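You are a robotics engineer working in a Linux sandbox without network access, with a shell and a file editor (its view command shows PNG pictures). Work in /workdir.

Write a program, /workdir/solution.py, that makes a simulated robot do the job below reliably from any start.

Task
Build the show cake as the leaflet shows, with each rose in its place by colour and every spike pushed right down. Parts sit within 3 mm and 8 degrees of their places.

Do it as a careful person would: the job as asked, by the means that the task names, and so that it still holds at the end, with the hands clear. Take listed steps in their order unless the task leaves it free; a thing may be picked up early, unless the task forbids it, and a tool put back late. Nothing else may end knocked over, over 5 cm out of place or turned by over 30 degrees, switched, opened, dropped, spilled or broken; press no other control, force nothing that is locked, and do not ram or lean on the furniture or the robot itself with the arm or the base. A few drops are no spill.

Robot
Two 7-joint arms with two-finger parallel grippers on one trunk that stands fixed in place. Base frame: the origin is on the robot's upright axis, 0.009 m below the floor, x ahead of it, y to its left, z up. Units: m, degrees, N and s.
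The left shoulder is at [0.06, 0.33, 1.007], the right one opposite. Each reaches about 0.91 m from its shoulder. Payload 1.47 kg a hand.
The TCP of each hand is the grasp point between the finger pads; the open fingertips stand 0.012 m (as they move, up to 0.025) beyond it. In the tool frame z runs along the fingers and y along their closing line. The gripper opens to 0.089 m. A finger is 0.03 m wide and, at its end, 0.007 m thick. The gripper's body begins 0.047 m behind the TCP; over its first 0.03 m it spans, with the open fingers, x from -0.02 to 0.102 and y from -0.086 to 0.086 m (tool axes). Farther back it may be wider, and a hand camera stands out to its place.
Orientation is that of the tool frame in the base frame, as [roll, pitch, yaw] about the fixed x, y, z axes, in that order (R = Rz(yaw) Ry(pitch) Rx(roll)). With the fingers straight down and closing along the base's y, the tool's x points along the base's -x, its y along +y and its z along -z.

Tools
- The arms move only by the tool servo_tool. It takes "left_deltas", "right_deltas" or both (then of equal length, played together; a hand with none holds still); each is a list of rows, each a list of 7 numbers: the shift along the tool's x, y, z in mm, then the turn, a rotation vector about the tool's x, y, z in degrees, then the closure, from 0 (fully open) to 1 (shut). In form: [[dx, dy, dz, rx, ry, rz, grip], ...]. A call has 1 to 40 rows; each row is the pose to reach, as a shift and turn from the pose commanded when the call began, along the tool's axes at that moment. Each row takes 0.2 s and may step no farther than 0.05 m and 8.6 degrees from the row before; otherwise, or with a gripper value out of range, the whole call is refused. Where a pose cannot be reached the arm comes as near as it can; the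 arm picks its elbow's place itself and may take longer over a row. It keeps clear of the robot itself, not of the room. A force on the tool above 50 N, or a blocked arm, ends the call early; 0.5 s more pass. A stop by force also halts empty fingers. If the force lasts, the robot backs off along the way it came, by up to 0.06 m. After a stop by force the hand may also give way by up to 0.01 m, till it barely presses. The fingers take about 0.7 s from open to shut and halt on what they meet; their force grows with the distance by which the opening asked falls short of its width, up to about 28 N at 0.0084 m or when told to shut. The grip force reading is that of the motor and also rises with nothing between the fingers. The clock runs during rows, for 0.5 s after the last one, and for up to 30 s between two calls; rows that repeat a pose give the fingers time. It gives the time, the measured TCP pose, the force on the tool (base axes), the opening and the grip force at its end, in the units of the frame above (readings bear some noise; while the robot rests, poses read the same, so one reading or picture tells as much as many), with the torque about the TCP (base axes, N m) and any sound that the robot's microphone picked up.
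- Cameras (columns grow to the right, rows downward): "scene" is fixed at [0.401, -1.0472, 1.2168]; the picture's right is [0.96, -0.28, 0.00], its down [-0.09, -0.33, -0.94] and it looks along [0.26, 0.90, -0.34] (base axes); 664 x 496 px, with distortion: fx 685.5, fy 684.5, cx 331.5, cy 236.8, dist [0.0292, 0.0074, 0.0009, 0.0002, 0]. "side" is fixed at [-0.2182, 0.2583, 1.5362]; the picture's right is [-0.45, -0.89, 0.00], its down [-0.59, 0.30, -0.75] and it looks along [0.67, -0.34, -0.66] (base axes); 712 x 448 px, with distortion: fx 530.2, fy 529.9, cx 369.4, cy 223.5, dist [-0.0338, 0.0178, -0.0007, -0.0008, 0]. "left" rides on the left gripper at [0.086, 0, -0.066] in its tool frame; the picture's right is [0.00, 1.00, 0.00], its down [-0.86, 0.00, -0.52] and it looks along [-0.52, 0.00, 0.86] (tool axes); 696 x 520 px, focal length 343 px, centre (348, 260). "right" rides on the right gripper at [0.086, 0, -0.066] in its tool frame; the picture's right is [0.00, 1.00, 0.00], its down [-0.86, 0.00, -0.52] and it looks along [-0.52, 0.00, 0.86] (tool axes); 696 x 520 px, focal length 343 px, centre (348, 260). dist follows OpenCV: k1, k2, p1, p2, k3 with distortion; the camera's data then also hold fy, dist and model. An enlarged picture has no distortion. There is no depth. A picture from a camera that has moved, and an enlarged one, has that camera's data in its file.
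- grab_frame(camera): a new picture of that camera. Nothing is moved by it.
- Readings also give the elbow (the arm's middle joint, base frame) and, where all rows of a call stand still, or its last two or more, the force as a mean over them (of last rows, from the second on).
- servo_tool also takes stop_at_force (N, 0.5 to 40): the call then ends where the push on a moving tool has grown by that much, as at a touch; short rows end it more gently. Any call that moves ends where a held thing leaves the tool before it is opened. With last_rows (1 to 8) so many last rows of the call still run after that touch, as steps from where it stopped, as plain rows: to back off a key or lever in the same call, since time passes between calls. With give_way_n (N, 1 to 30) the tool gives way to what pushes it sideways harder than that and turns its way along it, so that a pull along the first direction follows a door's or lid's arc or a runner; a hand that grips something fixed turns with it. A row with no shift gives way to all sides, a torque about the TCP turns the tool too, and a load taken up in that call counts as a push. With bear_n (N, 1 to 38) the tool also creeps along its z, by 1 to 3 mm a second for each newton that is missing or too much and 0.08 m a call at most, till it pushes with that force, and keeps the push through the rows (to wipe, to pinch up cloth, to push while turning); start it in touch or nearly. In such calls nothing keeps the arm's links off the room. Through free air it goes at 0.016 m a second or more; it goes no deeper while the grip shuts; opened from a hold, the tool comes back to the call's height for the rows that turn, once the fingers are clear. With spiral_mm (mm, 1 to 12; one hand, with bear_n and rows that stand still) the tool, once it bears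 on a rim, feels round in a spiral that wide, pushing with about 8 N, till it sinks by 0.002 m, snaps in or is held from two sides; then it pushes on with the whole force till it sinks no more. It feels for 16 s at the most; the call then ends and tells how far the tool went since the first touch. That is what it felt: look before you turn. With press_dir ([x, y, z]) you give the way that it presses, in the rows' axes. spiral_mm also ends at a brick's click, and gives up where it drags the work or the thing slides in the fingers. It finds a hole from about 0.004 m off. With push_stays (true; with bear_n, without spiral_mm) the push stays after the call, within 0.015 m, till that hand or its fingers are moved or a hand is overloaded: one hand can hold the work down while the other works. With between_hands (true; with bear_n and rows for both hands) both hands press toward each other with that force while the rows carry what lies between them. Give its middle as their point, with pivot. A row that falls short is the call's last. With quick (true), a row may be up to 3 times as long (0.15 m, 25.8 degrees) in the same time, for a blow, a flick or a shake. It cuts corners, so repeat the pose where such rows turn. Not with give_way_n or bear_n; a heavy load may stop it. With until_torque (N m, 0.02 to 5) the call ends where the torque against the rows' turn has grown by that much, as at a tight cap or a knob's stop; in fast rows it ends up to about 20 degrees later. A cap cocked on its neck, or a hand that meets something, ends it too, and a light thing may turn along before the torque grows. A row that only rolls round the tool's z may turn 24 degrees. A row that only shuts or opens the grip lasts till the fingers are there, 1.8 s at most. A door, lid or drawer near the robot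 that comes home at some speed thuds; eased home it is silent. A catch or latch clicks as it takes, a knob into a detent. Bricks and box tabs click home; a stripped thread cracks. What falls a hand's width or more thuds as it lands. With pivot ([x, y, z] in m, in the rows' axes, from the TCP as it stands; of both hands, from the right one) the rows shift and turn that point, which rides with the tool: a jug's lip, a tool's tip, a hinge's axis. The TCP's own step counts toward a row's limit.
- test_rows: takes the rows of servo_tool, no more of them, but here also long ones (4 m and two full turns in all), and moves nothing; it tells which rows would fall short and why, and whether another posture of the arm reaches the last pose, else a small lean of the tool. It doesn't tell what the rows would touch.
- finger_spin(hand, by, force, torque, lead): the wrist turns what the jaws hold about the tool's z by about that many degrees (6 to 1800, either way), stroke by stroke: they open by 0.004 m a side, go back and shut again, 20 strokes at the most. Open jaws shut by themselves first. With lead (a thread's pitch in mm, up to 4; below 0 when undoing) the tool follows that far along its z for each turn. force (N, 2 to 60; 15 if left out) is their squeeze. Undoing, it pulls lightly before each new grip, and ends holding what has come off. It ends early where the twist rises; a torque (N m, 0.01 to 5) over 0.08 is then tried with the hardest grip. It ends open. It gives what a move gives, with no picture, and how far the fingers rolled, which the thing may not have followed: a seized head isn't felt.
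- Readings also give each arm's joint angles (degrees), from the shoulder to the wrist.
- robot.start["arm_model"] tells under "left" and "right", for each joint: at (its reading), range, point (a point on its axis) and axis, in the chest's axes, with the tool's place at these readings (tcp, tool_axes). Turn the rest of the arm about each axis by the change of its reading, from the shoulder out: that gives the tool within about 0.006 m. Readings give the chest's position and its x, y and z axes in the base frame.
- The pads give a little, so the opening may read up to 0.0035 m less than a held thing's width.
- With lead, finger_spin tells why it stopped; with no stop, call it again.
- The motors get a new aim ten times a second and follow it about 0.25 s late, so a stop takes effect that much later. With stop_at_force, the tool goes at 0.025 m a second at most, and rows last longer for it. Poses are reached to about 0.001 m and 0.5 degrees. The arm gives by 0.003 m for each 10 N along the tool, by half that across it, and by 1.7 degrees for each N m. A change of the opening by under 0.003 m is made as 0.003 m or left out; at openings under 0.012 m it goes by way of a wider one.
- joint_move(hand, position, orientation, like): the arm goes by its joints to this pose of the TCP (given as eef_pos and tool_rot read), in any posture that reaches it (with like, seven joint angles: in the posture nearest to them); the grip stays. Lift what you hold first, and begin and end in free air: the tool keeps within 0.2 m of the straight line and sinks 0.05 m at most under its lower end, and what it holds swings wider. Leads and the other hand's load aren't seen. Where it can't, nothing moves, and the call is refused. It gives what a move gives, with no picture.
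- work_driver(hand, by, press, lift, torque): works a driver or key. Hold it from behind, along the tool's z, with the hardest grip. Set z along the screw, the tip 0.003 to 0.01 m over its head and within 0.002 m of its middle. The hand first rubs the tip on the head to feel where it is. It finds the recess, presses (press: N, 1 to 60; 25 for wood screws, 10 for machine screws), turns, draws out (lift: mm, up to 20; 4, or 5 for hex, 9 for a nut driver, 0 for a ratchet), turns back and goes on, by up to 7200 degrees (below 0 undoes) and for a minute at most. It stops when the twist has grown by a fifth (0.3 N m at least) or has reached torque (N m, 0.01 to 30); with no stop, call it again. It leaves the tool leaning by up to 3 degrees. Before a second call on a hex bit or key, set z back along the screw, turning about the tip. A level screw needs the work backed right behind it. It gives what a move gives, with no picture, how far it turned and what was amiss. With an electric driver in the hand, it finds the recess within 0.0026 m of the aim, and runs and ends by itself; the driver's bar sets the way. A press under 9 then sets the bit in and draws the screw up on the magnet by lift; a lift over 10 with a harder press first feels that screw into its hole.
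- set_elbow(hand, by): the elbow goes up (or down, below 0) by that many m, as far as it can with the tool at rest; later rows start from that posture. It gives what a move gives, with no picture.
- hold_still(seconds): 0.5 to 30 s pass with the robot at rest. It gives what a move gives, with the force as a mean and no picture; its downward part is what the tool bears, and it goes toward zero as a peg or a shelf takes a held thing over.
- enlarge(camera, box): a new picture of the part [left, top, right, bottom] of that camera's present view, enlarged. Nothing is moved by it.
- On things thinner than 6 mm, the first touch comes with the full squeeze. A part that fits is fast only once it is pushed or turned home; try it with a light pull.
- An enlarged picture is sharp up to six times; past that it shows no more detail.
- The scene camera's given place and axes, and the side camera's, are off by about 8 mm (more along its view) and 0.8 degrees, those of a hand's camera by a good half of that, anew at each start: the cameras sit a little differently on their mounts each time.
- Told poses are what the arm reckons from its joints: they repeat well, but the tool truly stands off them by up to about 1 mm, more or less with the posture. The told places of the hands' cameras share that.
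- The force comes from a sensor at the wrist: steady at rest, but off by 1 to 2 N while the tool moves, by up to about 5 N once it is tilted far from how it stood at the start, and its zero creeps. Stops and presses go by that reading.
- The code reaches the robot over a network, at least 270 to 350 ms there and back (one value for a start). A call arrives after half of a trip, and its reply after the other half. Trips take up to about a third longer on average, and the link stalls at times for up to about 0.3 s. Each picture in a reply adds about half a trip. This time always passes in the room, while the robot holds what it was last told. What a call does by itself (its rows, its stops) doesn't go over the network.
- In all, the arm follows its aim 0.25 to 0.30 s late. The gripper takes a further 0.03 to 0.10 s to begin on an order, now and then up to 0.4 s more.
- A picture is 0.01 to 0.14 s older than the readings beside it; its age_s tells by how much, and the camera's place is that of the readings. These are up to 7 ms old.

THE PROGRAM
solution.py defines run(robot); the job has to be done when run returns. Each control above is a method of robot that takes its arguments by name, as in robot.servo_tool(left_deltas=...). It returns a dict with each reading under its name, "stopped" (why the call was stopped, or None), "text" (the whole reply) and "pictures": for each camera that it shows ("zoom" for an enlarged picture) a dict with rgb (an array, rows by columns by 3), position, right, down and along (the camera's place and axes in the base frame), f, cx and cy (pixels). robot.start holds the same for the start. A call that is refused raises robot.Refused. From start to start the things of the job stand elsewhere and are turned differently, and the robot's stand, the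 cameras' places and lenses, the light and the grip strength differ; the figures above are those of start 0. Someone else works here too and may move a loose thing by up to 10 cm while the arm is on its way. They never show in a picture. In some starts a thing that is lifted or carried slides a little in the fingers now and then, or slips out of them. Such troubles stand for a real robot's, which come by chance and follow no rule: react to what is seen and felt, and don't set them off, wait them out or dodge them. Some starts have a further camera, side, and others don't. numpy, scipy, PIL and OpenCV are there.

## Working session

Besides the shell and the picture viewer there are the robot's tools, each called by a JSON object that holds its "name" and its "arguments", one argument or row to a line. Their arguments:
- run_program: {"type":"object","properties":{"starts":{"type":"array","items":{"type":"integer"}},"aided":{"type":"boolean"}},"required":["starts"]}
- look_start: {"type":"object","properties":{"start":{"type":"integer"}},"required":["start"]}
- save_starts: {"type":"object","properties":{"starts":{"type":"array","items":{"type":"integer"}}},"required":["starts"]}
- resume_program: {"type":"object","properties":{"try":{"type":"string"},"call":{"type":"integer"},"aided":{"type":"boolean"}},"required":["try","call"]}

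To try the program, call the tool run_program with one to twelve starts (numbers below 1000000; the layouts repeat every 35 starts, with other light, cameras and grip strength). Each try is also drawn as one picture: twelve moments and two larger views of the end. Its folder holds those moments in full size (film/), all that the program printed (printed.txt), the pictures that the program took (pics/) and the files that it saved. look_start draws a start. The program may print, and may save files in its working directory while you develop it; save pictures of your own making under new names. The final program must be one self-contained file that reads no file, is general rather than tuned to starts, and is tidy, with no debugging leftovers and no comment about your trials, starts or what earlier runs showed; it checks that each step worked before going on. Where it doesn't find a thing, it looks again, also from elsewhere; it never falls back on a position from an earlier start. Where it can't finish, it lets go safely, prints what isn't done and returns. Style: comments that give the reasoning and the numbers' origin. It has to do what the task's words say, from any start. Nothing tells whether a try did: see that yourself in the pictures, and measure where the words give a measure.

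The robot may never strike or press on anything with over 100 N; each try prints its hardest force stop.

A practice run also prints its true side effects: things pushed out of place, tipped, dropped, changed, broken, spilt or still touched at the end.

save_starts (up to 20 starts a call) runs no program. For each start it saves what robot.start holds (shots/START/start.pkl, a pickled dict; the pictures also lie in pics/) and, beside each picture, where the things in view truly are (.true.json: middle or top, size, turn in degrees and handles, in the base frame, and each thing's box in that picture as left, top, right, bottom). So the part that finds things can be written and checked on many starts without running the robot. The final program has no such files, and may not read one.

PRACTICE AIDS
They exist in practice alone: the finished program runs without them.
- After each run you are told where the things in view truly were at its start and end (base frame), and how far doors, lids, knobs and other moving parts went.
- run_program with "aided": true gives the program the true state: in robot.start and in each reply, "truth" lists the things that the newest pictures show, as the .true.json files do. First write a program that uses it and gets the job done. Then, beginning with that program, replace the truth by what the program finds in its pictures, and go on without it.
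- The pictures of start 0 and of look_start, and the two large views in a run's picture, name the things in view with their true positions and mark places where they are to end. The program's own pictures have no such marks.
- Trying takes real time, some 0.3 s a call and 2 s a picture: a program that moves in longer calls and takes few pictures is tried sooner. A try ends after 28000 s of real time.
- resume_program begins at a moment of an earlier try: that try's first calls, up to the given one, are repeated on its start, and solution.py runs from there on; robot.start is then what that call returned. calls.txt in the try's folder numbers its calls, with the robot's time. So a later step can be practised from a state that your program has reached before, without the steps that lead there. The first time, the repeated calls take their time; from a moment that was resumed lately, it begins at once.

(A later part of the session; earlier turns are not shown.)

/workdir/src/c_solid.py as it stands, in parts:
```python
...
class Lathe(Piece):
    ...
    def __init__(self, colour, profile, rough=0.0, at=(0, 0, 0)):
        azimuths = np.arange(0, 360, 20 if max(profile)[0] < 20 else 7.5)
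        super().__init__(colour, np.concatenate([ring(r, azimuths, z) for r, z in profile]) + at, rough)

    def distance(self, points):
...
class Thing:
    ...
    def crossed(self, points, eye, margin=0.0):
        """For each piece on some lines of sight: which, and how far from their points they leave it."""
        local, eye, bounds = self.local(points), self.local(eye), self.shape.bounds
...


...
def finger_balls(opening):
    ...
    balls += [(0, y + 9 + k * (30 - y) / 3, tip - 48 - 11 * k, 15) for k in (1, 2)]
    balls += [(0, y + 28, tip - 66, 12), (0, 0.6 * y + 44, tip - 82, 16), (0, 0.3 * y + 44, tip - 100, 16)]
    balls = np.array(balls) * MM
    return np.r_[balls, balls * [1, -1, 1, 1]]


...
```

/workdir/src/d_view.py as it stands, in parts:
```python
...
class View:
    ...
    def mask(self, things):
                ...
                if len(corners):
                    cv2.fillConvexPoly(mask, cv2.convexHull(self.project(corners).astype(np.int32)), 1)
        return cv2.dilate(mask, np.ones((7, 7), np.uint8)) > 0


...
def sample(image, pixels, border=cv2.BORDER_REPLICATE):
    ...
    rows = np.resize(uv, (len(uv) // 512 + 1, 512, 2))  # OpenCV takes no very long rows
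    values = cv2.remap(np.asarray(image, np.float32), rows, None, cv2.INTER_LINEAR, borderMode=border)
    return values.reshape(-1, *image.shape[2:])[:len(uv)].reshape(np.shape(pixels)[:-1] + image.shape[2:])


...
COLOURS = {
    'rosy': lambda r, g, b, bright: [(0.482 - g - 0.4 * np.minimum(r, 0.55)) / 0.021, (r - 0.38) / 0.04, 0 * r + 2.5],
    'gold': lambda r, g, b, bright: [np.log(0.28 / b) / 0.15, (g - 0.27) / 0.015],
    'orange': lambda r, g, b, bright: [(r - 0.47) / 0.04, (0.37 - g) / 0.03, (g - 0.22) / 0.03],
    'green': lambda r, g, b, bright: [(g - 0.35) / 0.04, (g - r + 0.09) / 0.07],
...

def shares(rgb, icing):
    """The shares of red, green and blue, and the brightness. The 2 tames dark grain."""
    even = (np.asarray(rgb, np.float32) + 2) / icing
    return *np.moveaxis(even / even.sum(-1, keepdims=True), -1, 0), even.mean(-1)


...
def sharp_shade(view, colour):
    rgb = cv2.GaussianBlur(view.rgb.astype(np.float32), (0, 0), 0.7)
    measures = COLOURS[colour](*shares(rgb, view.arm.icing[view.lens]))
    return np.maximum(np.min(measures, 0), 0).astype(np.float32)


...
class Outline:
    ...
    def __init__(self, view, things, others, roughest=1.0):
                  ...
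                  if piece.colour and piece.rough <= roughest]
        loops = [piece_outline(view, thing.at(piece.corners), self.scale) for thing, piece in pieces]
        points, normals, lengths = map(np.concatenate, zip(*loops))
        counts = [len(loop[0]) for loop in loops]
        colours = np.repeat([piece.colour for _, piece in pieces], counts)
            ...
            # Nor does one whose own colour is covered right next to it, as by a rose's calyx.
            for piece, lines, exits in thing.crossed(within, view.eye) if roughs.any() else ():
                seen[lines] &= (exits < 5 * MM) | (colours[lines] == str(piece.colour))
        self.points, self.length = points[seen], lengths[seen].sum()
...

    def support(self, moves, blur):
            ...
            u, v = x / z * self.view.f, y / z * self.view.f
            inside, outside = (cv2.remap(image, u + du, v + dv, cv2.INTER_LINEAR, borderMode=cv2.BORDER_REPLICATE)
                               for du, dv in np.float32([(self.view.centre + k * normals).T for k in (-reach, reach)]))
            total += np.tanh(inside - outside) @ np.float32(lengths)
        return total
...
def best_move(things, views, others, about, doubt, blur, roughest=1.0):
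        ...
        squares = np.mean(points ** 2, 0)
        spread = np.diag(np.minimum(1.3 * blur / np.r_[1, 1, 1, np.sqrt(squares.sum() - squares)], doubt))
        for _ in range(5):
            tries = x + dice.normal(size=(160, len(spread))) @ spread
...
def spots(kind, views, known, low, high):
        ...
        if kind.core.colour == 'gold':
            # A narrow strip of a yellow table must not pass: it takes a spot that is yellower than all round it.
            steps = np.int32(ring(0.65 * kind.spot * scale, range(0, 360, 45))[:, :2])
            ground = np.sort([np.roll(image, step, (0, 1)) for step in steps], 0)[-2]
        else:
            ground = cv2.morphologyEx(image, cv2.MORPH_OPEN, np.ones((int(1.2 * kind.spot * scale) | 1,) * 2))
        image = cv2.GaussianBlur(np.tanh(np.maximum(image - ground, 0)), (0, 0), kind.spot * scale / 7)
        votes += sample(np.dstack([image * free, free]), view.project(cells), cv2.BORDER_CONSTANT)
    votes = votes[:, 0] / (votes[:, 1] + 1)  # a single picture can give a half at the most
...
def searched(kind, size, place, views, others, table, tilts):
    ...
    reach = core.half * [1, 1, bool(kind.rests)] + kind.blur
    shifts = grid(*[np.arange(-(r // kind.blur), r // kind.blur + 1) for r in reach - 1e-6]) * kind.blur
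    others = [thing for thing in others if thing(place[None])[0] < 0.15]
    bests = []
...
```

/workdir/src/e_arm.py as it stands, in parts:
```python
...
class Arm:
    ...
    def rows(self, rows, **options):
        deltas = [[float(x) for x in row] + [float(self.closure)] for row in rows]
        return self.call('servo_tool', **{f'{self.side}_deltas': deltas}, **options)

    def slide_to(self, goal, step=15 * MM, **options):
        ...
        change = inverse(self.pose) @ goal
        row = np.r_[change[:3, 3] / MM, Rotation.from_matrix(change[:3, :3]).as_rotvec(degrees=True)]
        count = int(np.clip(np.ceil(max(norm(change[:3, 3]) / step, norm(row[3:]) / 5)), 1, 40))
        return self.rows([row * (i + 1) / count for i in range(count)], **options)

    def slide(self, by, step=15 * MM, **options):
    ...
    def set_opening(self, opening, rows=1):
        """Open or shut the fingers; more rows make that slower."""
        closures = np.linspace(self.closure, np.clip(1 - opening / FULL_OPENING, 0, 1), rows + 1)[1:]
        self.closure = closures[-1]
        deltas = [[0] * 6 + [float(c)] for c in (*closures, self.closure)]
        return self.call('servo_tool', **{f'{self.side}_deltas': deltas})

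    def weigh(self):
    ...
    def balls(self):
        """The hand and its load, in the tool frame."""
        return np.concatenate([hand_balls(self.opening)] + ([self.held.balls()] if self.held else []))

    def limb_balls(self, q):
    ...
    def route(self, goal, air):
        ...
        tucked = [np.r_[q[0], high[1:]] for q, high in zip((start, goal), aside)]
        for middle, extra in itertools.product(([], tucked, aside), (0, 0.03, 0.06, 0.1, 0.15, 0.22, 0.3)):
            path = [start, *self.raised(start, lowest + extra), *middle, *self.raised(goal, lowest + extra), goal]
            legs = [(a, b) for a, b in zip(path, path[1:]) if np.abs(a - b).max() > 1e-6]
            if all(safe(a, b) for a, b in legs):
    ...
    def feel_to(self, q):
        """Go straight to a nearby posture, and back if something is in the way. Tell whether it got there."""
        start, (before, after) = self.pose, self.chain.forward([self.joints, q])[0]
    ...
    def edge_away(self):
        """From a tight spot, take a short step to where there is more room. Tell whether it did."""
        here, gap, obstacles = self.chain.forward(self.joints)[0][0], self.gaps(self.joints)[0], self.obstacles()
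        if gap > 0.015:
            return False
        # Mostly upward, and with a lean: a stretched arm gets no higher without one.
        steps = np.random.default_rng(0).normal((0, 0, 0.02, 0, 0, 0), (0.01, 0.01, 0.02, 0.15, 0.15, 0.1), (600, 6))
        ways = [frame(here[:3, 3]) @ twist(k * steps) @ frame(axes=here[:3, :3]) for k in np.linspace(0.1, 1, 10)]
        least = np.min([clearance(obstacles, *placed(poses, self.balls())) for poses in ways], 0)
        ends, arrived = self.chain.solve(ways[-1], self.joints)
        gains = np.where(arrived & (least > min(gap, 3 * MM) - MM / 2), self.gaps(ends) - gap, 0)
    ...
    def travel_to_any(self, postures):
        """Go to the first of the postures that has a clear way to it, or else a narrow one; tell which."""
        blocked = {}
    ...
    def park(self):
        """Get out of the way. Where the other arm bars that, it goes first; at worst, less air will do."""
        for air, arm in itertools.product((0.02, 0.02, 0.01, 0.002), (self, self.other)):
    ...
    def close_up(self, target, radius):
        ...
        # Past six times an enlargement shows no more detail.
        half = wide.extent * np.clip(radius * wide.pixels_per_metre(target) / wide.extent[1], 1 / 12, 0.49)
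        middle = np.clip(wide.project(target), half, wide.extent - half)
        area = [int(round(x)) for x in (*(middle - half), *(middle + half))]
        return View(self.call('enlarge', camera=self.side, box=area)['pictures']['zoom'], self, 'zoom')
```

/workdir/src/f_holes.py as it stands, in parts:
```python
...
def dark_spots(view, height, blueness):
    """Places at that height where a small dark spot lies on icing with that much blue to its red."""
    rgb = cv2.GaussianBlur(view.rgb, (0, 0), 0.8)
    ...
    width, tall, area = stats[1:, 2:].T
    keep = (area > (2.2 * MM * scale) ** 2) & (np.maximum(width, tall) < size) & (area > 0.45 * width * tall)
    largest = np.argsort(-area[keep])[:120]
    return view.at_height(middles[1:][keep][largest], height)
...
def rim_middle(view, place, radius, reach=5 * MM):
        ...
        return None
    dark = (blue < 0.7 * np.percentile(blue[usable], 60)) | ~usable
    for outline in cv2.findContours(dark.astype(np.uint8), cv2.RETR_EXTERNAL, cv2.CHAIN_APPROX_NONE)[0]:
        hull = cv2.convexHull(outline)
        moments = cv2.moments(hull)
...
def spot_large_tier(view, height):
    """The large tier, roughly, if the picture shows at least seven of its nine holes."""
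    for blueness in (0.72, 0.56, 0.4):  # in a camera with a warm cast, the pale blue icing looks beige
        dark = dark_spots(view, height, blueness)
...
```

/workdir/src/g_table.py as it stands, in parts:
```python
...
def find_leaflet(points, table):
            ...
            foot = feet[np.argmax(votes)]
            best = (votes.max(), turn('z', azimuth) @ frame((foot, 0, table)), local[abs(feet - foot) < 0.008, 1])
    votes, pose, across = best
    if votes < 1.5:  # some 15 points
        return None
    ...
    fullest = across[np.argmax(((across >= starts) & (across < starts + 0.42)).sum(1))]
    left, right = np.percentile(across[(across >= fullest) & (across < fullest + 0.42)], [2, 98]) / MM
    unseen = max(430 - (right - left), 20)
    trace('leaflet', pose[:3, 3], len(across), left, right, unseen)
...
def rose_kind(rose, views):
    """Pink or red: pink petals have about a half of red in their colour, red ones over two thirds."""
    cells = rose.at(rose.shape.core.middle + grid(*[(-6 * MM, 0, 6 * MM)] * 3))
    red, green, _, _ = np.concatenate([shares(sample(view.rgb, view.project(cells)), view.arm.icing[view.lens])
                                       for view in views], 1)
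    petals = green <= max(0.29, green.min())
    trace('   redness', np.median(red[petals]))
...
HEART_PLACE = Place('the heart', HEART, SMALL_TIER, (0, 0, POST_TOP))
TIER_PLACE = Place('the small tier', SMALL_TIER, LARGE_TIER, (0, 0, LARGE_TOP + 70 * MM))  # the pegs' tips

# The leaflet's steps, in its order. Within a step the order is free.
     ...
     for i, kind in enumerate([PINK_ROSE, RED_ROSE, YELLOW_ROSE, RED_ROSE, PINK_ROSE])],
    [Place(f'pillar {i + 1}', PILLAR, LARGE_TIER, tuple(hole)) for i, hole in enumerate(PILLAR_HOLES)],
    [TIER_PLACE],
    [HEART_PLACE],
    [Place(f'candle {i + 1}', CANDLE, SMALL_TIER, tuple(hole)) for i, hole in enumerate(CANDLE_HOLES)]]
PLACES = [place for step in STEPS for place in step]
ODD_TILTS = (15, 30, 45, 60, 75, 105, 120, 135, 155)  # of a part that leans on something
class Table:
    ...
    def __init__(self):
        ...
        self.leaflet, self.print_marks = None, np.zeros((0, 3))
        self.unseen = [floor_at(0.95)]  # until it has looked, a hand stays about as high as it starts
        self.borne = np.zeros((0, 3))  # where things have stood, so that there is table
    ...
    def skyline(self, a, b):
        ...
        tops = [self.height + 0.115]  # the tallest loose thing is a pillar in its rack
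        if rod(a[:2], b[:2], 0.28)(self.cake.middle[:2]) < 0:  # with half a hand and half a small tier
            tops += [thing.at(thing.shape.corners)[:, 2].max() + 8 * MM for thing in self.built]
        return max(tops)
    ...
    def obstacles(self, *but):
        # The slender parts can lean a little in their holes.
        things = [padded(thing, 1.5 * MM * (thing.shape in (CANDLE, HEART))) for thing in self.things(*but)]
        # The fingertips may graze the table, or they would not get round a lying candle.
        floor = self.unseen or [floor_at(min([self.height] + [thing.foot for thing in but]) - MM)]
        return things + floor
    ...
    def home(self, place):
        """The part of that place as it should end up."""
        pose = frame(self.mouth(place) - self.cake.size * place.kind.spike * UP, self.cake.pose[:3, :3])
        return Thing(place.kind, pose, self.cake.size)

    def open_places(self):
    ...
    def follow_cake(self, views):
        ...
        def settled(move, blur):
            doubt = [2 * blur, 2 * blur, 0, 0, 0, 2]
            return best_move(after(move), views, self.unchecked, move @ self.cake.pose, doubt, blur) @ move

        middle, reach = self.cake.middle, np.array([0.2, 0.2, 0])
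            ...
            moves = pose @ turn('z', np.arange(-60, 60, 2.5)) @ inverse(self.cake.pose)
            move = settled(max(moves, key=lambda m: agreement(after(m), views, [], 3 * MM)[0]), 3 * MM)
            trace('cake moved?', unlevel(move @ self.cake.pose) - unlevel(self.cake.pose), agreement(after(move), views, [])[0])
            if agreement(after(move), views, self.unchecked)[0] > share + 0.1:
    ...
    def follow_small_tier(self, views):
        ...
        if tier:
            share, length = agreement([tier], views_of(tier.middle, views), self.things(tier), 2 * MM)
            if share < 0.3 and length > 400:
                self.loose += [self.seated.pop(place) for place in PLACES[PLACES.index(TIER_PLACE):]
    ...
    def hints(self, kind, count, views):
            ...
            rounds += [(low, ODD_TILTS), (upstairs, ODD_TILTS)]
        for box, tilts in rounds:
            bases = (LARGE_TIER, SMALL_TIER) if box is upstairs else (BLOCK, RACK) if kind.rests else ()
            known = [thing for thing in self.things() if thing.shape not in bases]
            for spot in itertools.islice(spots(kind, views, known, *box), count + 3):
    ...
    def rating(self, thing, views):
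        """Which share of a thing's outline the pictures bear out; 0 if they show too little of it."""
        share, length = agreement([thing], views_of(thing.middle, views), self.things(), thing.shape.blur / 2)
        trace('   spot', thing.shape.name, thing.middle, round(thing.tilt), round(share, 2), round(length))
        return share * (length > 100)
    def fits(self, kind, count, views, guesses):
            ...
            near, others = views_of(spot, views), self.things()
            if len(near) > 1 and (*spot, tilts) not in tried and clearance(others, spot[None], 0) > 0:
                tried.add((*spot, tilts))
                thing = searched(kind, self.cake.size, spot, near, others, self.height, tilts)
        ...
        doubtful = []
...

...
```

```bash
cd /workdir && sh build.sh && cp solution.py old/pre_tidy.py && cat > e1.py <<'E'
from rep import *
def R(f,*pairs):
    for a,b in pairs: rep('src/'+f,a,b)
R('c_solid.py',
("""        super().__init__(colour, np.concatenate([ring(r, azimuths, z) for r, z in profile]) + at, rough)
""","""        corners = np.concatenate([ring(r, azimuths, z) for r, z in profile])
        super().__init__(colour, corners + at, rough)
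"""),
('''"""For each piece on some lines of sight: which, and how far from their points they leave it."""''',
 '''"""Each piece on the lines from points to eye, with those lines and where they leave it."""'''),
("""    balls += [(0, y + 28, tip - 66, 12), (0, 0.6 * y + 44, tip - 82, 16), (0, 0.3 * y + 44, tip - 100, 16)]
""","""    balls += [(0, y + 28, tip - 66, 12), (0, 0.6 * y + 44, tip - 82, 16),
              (0, 0.3 * y + 44, tip - 100, 16)]
"""))
R('d_view.py',
("""                    cv2.fillConvexPoly(mask, cv2.convexHull(self.project(corners).astype(np.int32)), 1)
""","""                    cv2.fillConvexPoly(mask, cv2.convexHull(np.int32(self.project(corners))), 1)
"""),
("""    values = cv2.remap(np.asarray(image, np.float32), rows, None, cv2.INTER_LINEAR, borderMode=border)
    return values.reshape(-1, *image.shape[2:])[:len(uv)].reshape(np.shape(pixels)[:-1] + image.shape[2:])
""","""    image, channels = np.asarray(image, np.float32), image.shape[2:]
    values = cv2.remap(image, rows, None, cv2.INTER_LINEAR, borderMode=border)
    return values.reshape(-1, *channels)[:len(uv)].reshape(np.shape(pixels)[:-1] + channels)
"""),
("""    'rosy': lambda r, g, b, bright: [(0.482 - g - 0.4 * np.minimum(r, 0.55)) / 0.021, (r - 0.38) / 0.04, 0 * r + 2.5],
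""","""    'rosy': lambda r, g, b, bright: [(0.482 - g - 0.4 * np.minimum(r, 0.55)) / 0.021,
                                     (r - 0.38) / 0.04, 0 * r + 2.5],
"""),
("""            for piece, lines, exits in thing.crossed(within, view.eye) if roughs.any() else ():
""","""            for piece, lines, exits in thing.crossed(within, view.eye) if roughs.any() else ():
"""),
("""        loops = [piece_outline(view, thing.at(piece.corners), self.scale) for thing, piece in pieces]
""","""        loops = [piece_outline(view, thing.at(piece.corners), self.scale)
                 for thing, piece in pieces]
"""),
("""            inside, outside = (cv2.remap(image, u + du, v + dv, cv2.INTER_LINEAR, borderMode=cv2.BORDER_REPLICATE)
                               for du, dv in np.float32([(self.view.centre + k * normals).T for k in (-reach, reach)]))
""","""            sides = np.float32([(self.view.centre + k * normals).T for k in (-reach, reach)])
            inside, outside = (cv2.remap(image, u + du, v + dv, cv2.INTER_LINEAR,
                                         borderMode=cv2.BORDER_REPLICATE) for du, dv in sides)
"""),
("""        spread = np.diag(np.minimum(1.3 * blur / np.r_[1, 1, 1, np.sqrt(squares.sum() - squares)], doubt))
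""","""        levers = np.r_[1, 1, 1, np.sqrt(squares.sum() - squares)]
        spread = np.diag(np.minimum(1.3 * blur / levers, doubt))
"""),
("""            # A narrow strip of a yellow table must not pass: it takes a spot that is yellower than all round it.
""","""            # A strip of yellowish table must not pass: the spot has to outdo all that is round it.
"""),
("""            ground = cv2.morphologyEx(image, cv2.MORPH_OPEN, np.ones((int(1.2 * kind.spot * scale) | 1,) * 2))
        image = cv2.GaussianBlur(np.tanh(np.maximum(image - ground, 0)), (0, 0), kind.spot * scale / 7)
""","""            width = int(1.2 * kind.spot * scale) | 1
            ground = cv2.morphologyEx(image, cv2.MORPH_OPEN, np.ones((width, width)))
        image = np.tanh(np.maximum(image - ground, 0))
        image = cv2.GaussianBlur(image, (0, 0), kind.spot * scale / 7)
"""),
("""    shifts = grid(*[np.arange(-(r // kind.blur), r // kind.blur + 1) for r in reach - 1e-6]) * kind.blur
""","""    shifts = grid(*[np.arange(-n, n + 1) for n in (reach - 1e-6) // kind.blur]) * kind.blur
"""))
R('e_arm.py',
("""        row = np.r_[change[:3, 3] / MM, Rotation.from_matrix(change[:3, :3]).as_rotvec(degrees=True)]
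        count = int(np.clip(np.ceil(max(norm(change[:3, 3]) / step, norm(row[3:]) / 5)), 1, 40))
        return self.rows([row * (i + 1) / count for i in range(count)], **options)
""","""        way, swing = change[:3, 3], Rotation.from_matrix(change[:3, :3]).as_rotvec(degrees=True)
        count = int(np.clip(np.ceil(max(norm(way) / step, norm(swing) / 5)), 1, 40))
        shares = np.arange(1, count + 1) / count
        return self.rows([[*k * way / MM, *k * swing, self.closure] for k in shares], **options)
"""),
("""        deltas = [[float(x) for x in row] + [float(self.closure)] for row in rows]
        return self.call('servo_tool', **{f'{self.side}_deltas': deltas}, **options)
""","""        deltas = np.array(rows, float).tolist()
        return self.call('servo_tool', **{f'{self.side}_deltas': deltas}, **options)
"""),
("""        closures = np.linspace(self.closure, np.clip(1 - opening / FULL_OPENING, 0, 1), rows + 1)[1:]
        self.closure = closures[-1]
        deltas = [[0] * 6 + [float(c)] for c in (*closures, self.closure)]
        return self.call('servo_tool', **{f'{self.side}_deltas': deltas})
""","""        before, self.closure = self.closure, np.clip(1 - opening / FULL_OPENING, 0, 1)
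        closures = [*np.linspace(before, self.closure, rows + 1)[1:], self.closure]
        self.rows([[0] * 6 + [closure] for closure in closures])
"""),
("""        return np.concatenate([hand_balls(self.opening)] + ([self.held.balls()] if self.held else []))
""","""        hand = hand_balls(self.opening)
        return np.r_[hand, self.held.balls()] if self.held else hand
"""),
("""        for middle, extra in itertools.product(([], tucked, aside), (0, 0.03, 0.06, 0.1, 0.15, 0.22, 0.3)):
            path = [start, *self.raised(start, lowest + extra), *middle, *self.raised(goal, lowest + extra), goal]
""","""        heights = lowest + np.array([0, 0.03, 0.06, 0.1, 0.15, 0.22, 0.3])
        for middle, height in itertools.product(([], tucked, aside), heights):
            path = [start, *self.raised(start, height), *middle, *self.raised(goal, height), goal]
"""),
('''"""Go straight to a nearby posture, and back if something is in the way. Tell whether it got there."""''',
 '''"""Go straight to a nearby posture, or back if anything resists. Tell whether it arrived."""'''),
("""        here, gap, obstacles = self.chain.forward(self.joints)[0][0], self.gaps(self.joints)[0], self.obstacles()
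""","""        here, gap = self.chain.forward(self.joints)[0][0], self.gaps(self.joints)[0]
"""),
("""        steps = np.random.default_rng(0).normal((0, 0, 0.02, 0, 0, 0), (0.01, 0.01, 0.02, 0.15, 0.15, 0.1), (600, 6))
        ways = [frame(here[:3, 3]) @ twist(k * steps) @ frame(axes=here[:3, :3]) for k in np.linspace(0.1, 1, 10)]
        least = np.min([clearance(obstacles, *placed(poses, self.balls())) for poses in ways], 0)
""","""        mean, spread = (0, 0, 0.02, 0, 0, 0), (0.01, 0.01, 0.02, 0.15, 0.15, 0.1)
        steps = np.random.default_rng(0).normal(mean, spread, (600, 6))
        ways = [frame(here[:3, 3]) @ twist(k * steps) @ frame(axes=here[:3, :3])
                for k in np.linspace(0.1, 1, 10)]
        least = np.min([clearance(self.obstacles(), *placed(way, self.balls())) for way in ways], 0)
"""),
('''"""Go to the first of the postures that has a clear way to it, or else a narrow one; tell which."""''',
 '''"""Go to the first posture that has a clear way to it, or else a narrow one; tell which."""'''),
('''"""Get out of the way. Where the other arm bars that, it goes first; at worst, less air will do."""''',
 '''"""Get out of the way, after the other arm if that bars it. At worst, less air will do."""'''),
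("""        half = wide.extent * np.clip(radius * wide.pixels_per_metre(target) / wide.extent[1], 1 / 12, 0.49)
""","""        share = np.clip(radius * wide.pixels_per_metre(target) / wide.extent[1], 1 / 12, 0.49)
        half = share * wide.extent
"""),
("""        return View(self.call('enlarge', camera=self.side, box=area)['pictures']['zoom'], self, 'zoom')
""","""        reply = self.call('enlarge', camera=self.side, box=area)
        return View(reply['pictures']['zoom'], self, 'zoom')
"""))
rep('src/e_arm.py',"""        shares = np.arange(1, count + 1) / count
        return self.rows([[*k * way / MM, *k * swing, self.closure] for k in shares], **options)""","""        stages = np.arange(1, count + 1) / count
        return self.rows([[*k * way / MM, *k * swing, self.closure] for k in stages], **options)""")
R('f_holes.py',
('''"""Places at that height where a small dark spot lies on icing with that much blue to its red."""''',
 '''"""Small dark spots, placed at that height, on icing with that much blue to its red."""'''),
("""    keep = (area > (2.2 * MM * scale) ** 2) & (np.maximum(width, tall) < size) & (area > 0.45 * width * tall)
""","""    keep = ((area > (2.2 * MM * scale) ** 2) & (np.maximum(width, tall) < size)
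            & (area > 0.45 * width * tall))
"""),
("""    dark = (blue < 0.7 * np.percentile(blue[usable], 60)) | ~usable
    for outline in cv2.findContours(dark.astype(np.uint8), cv2.RETR_EXTERNAL, cv2.CHAIN_APPROX_NONE)[0]:
""","""    dark = np.uint8((blue < 0.7 * np.percentile(blue[usable], 60)) | ~usable)
    for outline in cv2.findContours(dark, cv2.RETR_EXTERNAL, cv2.CHAIN_APPROX_NONE)[0]:
"""),
("# in a camera with a warm cast, the pale blue icing looks beige","# a warm cast turns the pale blue icing beige"))
R('g_table.py',
("""            best = (votes.max(), turn('z', azimuth) @ frame((foot, 0, table)), local[abs(feet - foot) < 0.008, 1])
""","""            best = (votes.max(), turn('z', azimuth) @ frame((foot, 0, table)),
                    local[abs(feet - foot) < 0.008, 1])
"""),
("""    left, right = np.percentile(across[(across >= fullest) & (across < fullest + 0.42)], [2, 98]) / MM
""","""    across = across[(across >= fullest) & (across < fullest + 0.42)]
    left, right = np.percentile(across, [2, 98]) / MM
"""),
('''"""Pink or red: pink petals have about a half of red in their colour, red ones over two thirds."""''',
 '''"""Pink or red: red makes up about half of a pink petal's colour, two thirds of a red one's."""'''),
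("""    red, green, _, _ = np.concatenate([shares(sample(view.rgb, view.project(cells)), view.arm.icing[view.lens])
                                       for view in views], 1)
""","""    red, green, _, _ = np.concatenate([shares(sample(view.rgb, view.project(cells)), view)
                                       for view in views], 1)
"""),
("""TIER_PLACE = Place('the small tier', SMALL_TIER, LARGE_TIER, (0, 0, LARGE_TOP + 70 * MM))  # the pegs' tips
""","""PEG_TIPS = LARGE_TOP + 70 * MM  # of the pillars: there the small tier's sockets begin to take them
TIER_PLACE = Place('the small tier', SMALL_TIER, LARGE_TIER, (0, 0, PEG_TIPS))
"""),
("""    [Place(f'pillar {i + 1}', PILLAR, LARGE_TIER, tuple(hole)) for i, hole in enumerate(PILLAR_HOLES)],
""","""    [Place(f'pillar {i + 1}', PILLAR, LARGE_TIER, tuple(PILLAR_HOLES[i])) for i in range(4)],
"""),
("""    [Place(f'candle {i + 1}', CANDLE, SMALL_TIER, tuple(hole)) for i, hole in enumerate(CANDLE_HOLES)]]
""","""    [Place(f'candle {i + 1}', CANDLE, SMALL_TIER, tuple(CANDLE_HOLES[i])) for i in range(4)]]
"""),
("# until it has looked, a hand stays about as high as it starts","# before a look, a hand stays about as high as it starts"),
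("""        if rod(a[:2], b[:2], 0.28)(self.cake.middle[:2]) < 0:  # with half a hand and half a small tier
""","""        berth = 0.28  # that move, half a hand and half a small tier
        if rod(a[:2], b[:2], berth)(self.cake.middle[:2]) < 0:
"""),
("""        things = [padded(thing, 1.5 * MM * (thing.shape in (CANDLE, HEART))) for thing in self.things(*but)]
""","""        things = [padded(thing, 1.5 * MM * (thing.shape in (CANDLE, HEART)))
                  for thing in self.things(*but)]
"""),
("""        pose = frame(self.mouth(place) - self.cake.size * place.kind.spike * UP, self.cake.pose[:3, :3])
        return Thing(place.kind, pose, self.cake.size)
""","""        tip = self.mouth(place) - self.cake.size * place.kind.spike * UP
        return Thing(place.kind, frame(tip, self.cake.pose[:3, :3]), self.cake.size)
"""),
("""            doubt = [2 * blur, 2 * blur, 0, 0, 0, 2]
            return best_move(after(move), views, self.unchecked, move @ self.cake.pose, doubt, blur) @ move
""","""            about, doubt = move @ self.cake.pose, [2 * blur, 2 * blur, 0, 0, 0, 2]
            return best_move(after(move), views, self.unchecked, about, doubt, blur) @ move
"""),
("""            move = settled(max(moves, key=lambda m: agreement(after(m), views, [], 3 * MM)[0]), 3 * MM)
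""","""            move = max(moves, key=lambda move: agreement(after(move), views, [], 3 * MM)[0])
            move = settled(move, 3 * MM)
"""),
("""            share, length = agreement([tier], views_of(tier.middle, views), self.things(tier), 2 * MM)
""","""            views = views_of(tier.middle, views)
            share, length = agreement([tier], views, self.things(tier), 2 * MM)
"""),
("""            bases = (LARGE_TIER, SMALL_TIER) if box is upstairs else (BLOCK, RACK) if kind.rests else ()
""","""            bases = (LARGE_TIER, SMALL_TIER) if box is upstairs else holders
"""),
("""        for box, tilts in rounds:
""","""        holders = (BLOCK, RACK) if kind.rests else ()
        for box, tilts in rounds:
"""),
('''"""Which share of a thing's outline the pictures bear out; 0 if they show too little of it."""
        share, length = agreement([thing], views_of(thing.middle, views), self.things(), thing.shape.blur / 2)
''','''"""Which share of a thing's outline the pictures bear out; 0 if they show too little."""
        views = views_of(thing.middle, views)
        share, length = agreement([thing], views, self.things(), thing.shape.blur / 2)
'''),
("""            if len(near) > 1 and (*spot, tilts) not in tried and clearance(others, spot[None], 0) > 0:
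""","""            free = clearance(others, spot[None], 0) > 0
            if free and len(near) > 1 and (*spot, tilts) not in tried:
"""),
('''"""Add plainly seen things to the loose ones, up to count. Gives the doubtful ones, best first."""''',
 '''"""Add up to count plainly seen things to the loose ones. Gives the doubtful, best first."""'''),
("""            if share < 0.33 or not self.possible(thing) or any(map(thing.overlaps, alike(kind, self.phantoms))):
""","""            if (share < 0.33 or not self.possible(thing)
                    or any(map(thing.overlaps, alike(kind, self.phantoms)))):
"""),
("""        count, middle, yaw, _ = match_pattern(row, grid((-75, -25, 25, 75), [0]) * MM * size, (0.9, 1.1), 6 * MM)
        ways = [Thing(holder, level([*middle[:2], self.height, yaw + side]) @ frame(size * np.array(offset)), size)
""","""        pattern, aside = grid((-75, -25, 25, 75), [0]) * MM * size, frame(size * np.array(offset))
        count, middle, yaw, _ = match_pattern(row, pattern, (0.9, 1.1), 6 * MM)
        ways = [Thing(holder, level([*middle[:2], self.height, yaw + side]) @ aside, size)
"""),
("""            top = way.at(holder.middle + holder.core.half * grid(*[np.linspace(-0.9, 0.9, 16)] * 2, [1]))
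""","""            across = np.linspace(-0.9, 0.9, 16)
            top = way.at(holder.middle + holder.core.half * grid(across, across, [1]))
"""),
("""                if len(alike(kind, self.loose)) < wanted[kind] and not any(map(thing.overlaps, self.things())):
""","""                if missing(kind) and not any(map(thing.overlaps, self.things())):
"""),
("""            if len(alike(kind, self.loose)) < wanted[kind]:
""","""            if missing(kind):
"""),
('''        """Find everything that is neither on the cake nor in a hand."""
''','''        """Find everything that is neither on the cake nor in a hand."""
        def missing(kind):
            return len(alike(kind, self.loose)) < wanted[kind]

'''),
("""        cells = self.cake.pose[:3, 3] + grid(np.arange(-0.3, 0.3, 0.01), np.arange(-0.6, 0.6, 0.01), [0.005])
""","""        cells = self.cake.pose[:3, 3] + MM * grid(range(-300, 300, 10), range(-600, 600, 10), [5])
"""),
("""            if room[i] > 0.005 and len(chosen) < 3 and all(norm(cells[i] - spot) > 0.06 for spot in chosen):
""","""            apart = all(norm(cells[i] - spot) > 0.06 for spot in chosen)
            if room[i] > 5 * MM and apart and len(chosen) < 3:
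"""))
rep('src/d_view.py','''def shares(rgb, icing):
    """The shares of red, green and blue, and the brightness. The 2 tames dark grain."""
    even = (np.asarray(rgb, np.float32) + 2) / icing
''','''def shares(rgb, view):
    """The shares of red, green and blue, and the brightness. The 2 tames dark grain."""
    even = (np.asarray(rgb, np.float32) + 2) / view.arm.icing[view.lens]
''')
rep('src/d_view.py',"shares(rgb, view.arm.icing[view.lens])","shares(rgb, view)")
R('h_plan.py',
('''"""How far the hand goes straight up and down: the spike leaves its hole, the fingers the part."""''',
 '''"""How far the hand goes straight up: the spike leaves its hole, or the fingers the part."""'''),
("""    seats = [(0, 19, 0.0), (0, 13, 0.1), (0, 8, 0.25), (0, 4, 1.0)]  # across, from the tip (mm), cost
""","""    # Where on the pads: across them and from their tips (mm), and at what cost.
    seats = [(0, 19, 0.0), (0, 13, 0.1), (0, 8, 0.25), (0, 4, 1.0)]
"""),
('''"""What it costs to come straight down on each tool pose, and the postures that far above them."""''',
 '''"""The cost of coming straight down by rise on each tool pose, and the posture to start in."""'''),
("""        gaps[left] = np.minimum(gaps[left], clearance([obstacle], *placed(shifted(tools[left], height * UP), balls)))
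""","""        hands = placed(shifted(tools[left], height * UP), balls)
        gaps[left] = np.minimum(gaps[left], clearance([obstacle], *hands))
"""),
("""        effort += 2 * (norm((tools - failed)[:, :3].transpose(0, 2, 1)) < [0.6, 0.6, 0.6, 0.02]).all(1)
""","""        apart = norm((tools - failed)[:, :3].transpose(0, 2, 1))  # of the three axes and the place
        effort += 2 * (apart < [0.6, 0.6, 0.6, 0.02]).all(1)
"""),
('''"""The part in its place. Where the fingers would meet the icing, it may drop the last of the way."""''',
 '''"""The part in its place, or a little short of it where the fingers would meet the icing."""'''),
("""        if norm(part.middle - arm.chain.shoulder) > 0.95 or (goals.poses @ grasp.pose)[:, 2, 2].min() > 0:
""","""        ends_upward = (goals.poses @ grasp.pose)[:, 2, 2].min() > 0
        if ends_upward or norm(part.middle - arm.chain.shoulder) > 0.95:
"""),
("""    ways = [(0, 0), (0, 9), (0, -9)] + [(side * lean, side * 11) for side in (-1, 1) for lean in (12, 24)]
""","""    ways = [(0, 0), (0, 9), (0, -9), (-12, -11), (-24, -11), (12, 11), (24, 11)]
"""),
("""    # With the flat of one tip, or leaning and with its lower end.
""","""    # With the flat of one tip, or leaning and with its lower end: the lean, and mm across the tip.
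"""),
("""        costs += np.repeat([abs(x) / 30 + abs(lean) / 20 for lean, x in ways], len(tools) // len(ways))
""","""        costs += np.repeat(np.abs(ways) @ [1 / 20, 1 / 30], len(tools) // len(ways))
"""))
E
python3 e1.py; for f in src/[a-h]_*.py; do awk -v f=$(basename $f | cut -c1) 'length>100 && $0 !~ /^ *trace/ {print f":"NR": "$0}' $f; done; grep -n "shares(" *.py exp/dbg.py | head -5
```

```text
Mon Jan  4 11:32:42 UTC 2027
f:129:     x = least_squares(misses_mm, np.r_[unlevel(tier.pose), tier.size, np.zeros(12)], x_scale='jac').x
g:71:     return [thing for thing in things if thing.shape is kind or {thing.shape, kind} == {PINK_ROSE, RED_ROSE}]
h:79:     return Goals(np.concatenate(poses), np.tile(spins, len(shorts)), np.repeat(shorts, len(spins)) / (12 * MM))
e1.py:144:("""    red, green, _, _ = np.concatenate([shares(sample(view.rgb, view.project(cells)), view.arm.icing[view.lens])
e1.py:146:""","""    red, green, _, _ = np.concatenate([shares(sample(view.rgb, view.project(cells)), view)
e1.py:238:rep('src/d_view.py','''def shares(rgb, icing):
e1.py:241:''','''def shares(rgb, view):
e1.py:245:rep('src/d_view.py',"shares(rgb, view.arm.icing[view.lens])","shares(rgb, view)")
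```

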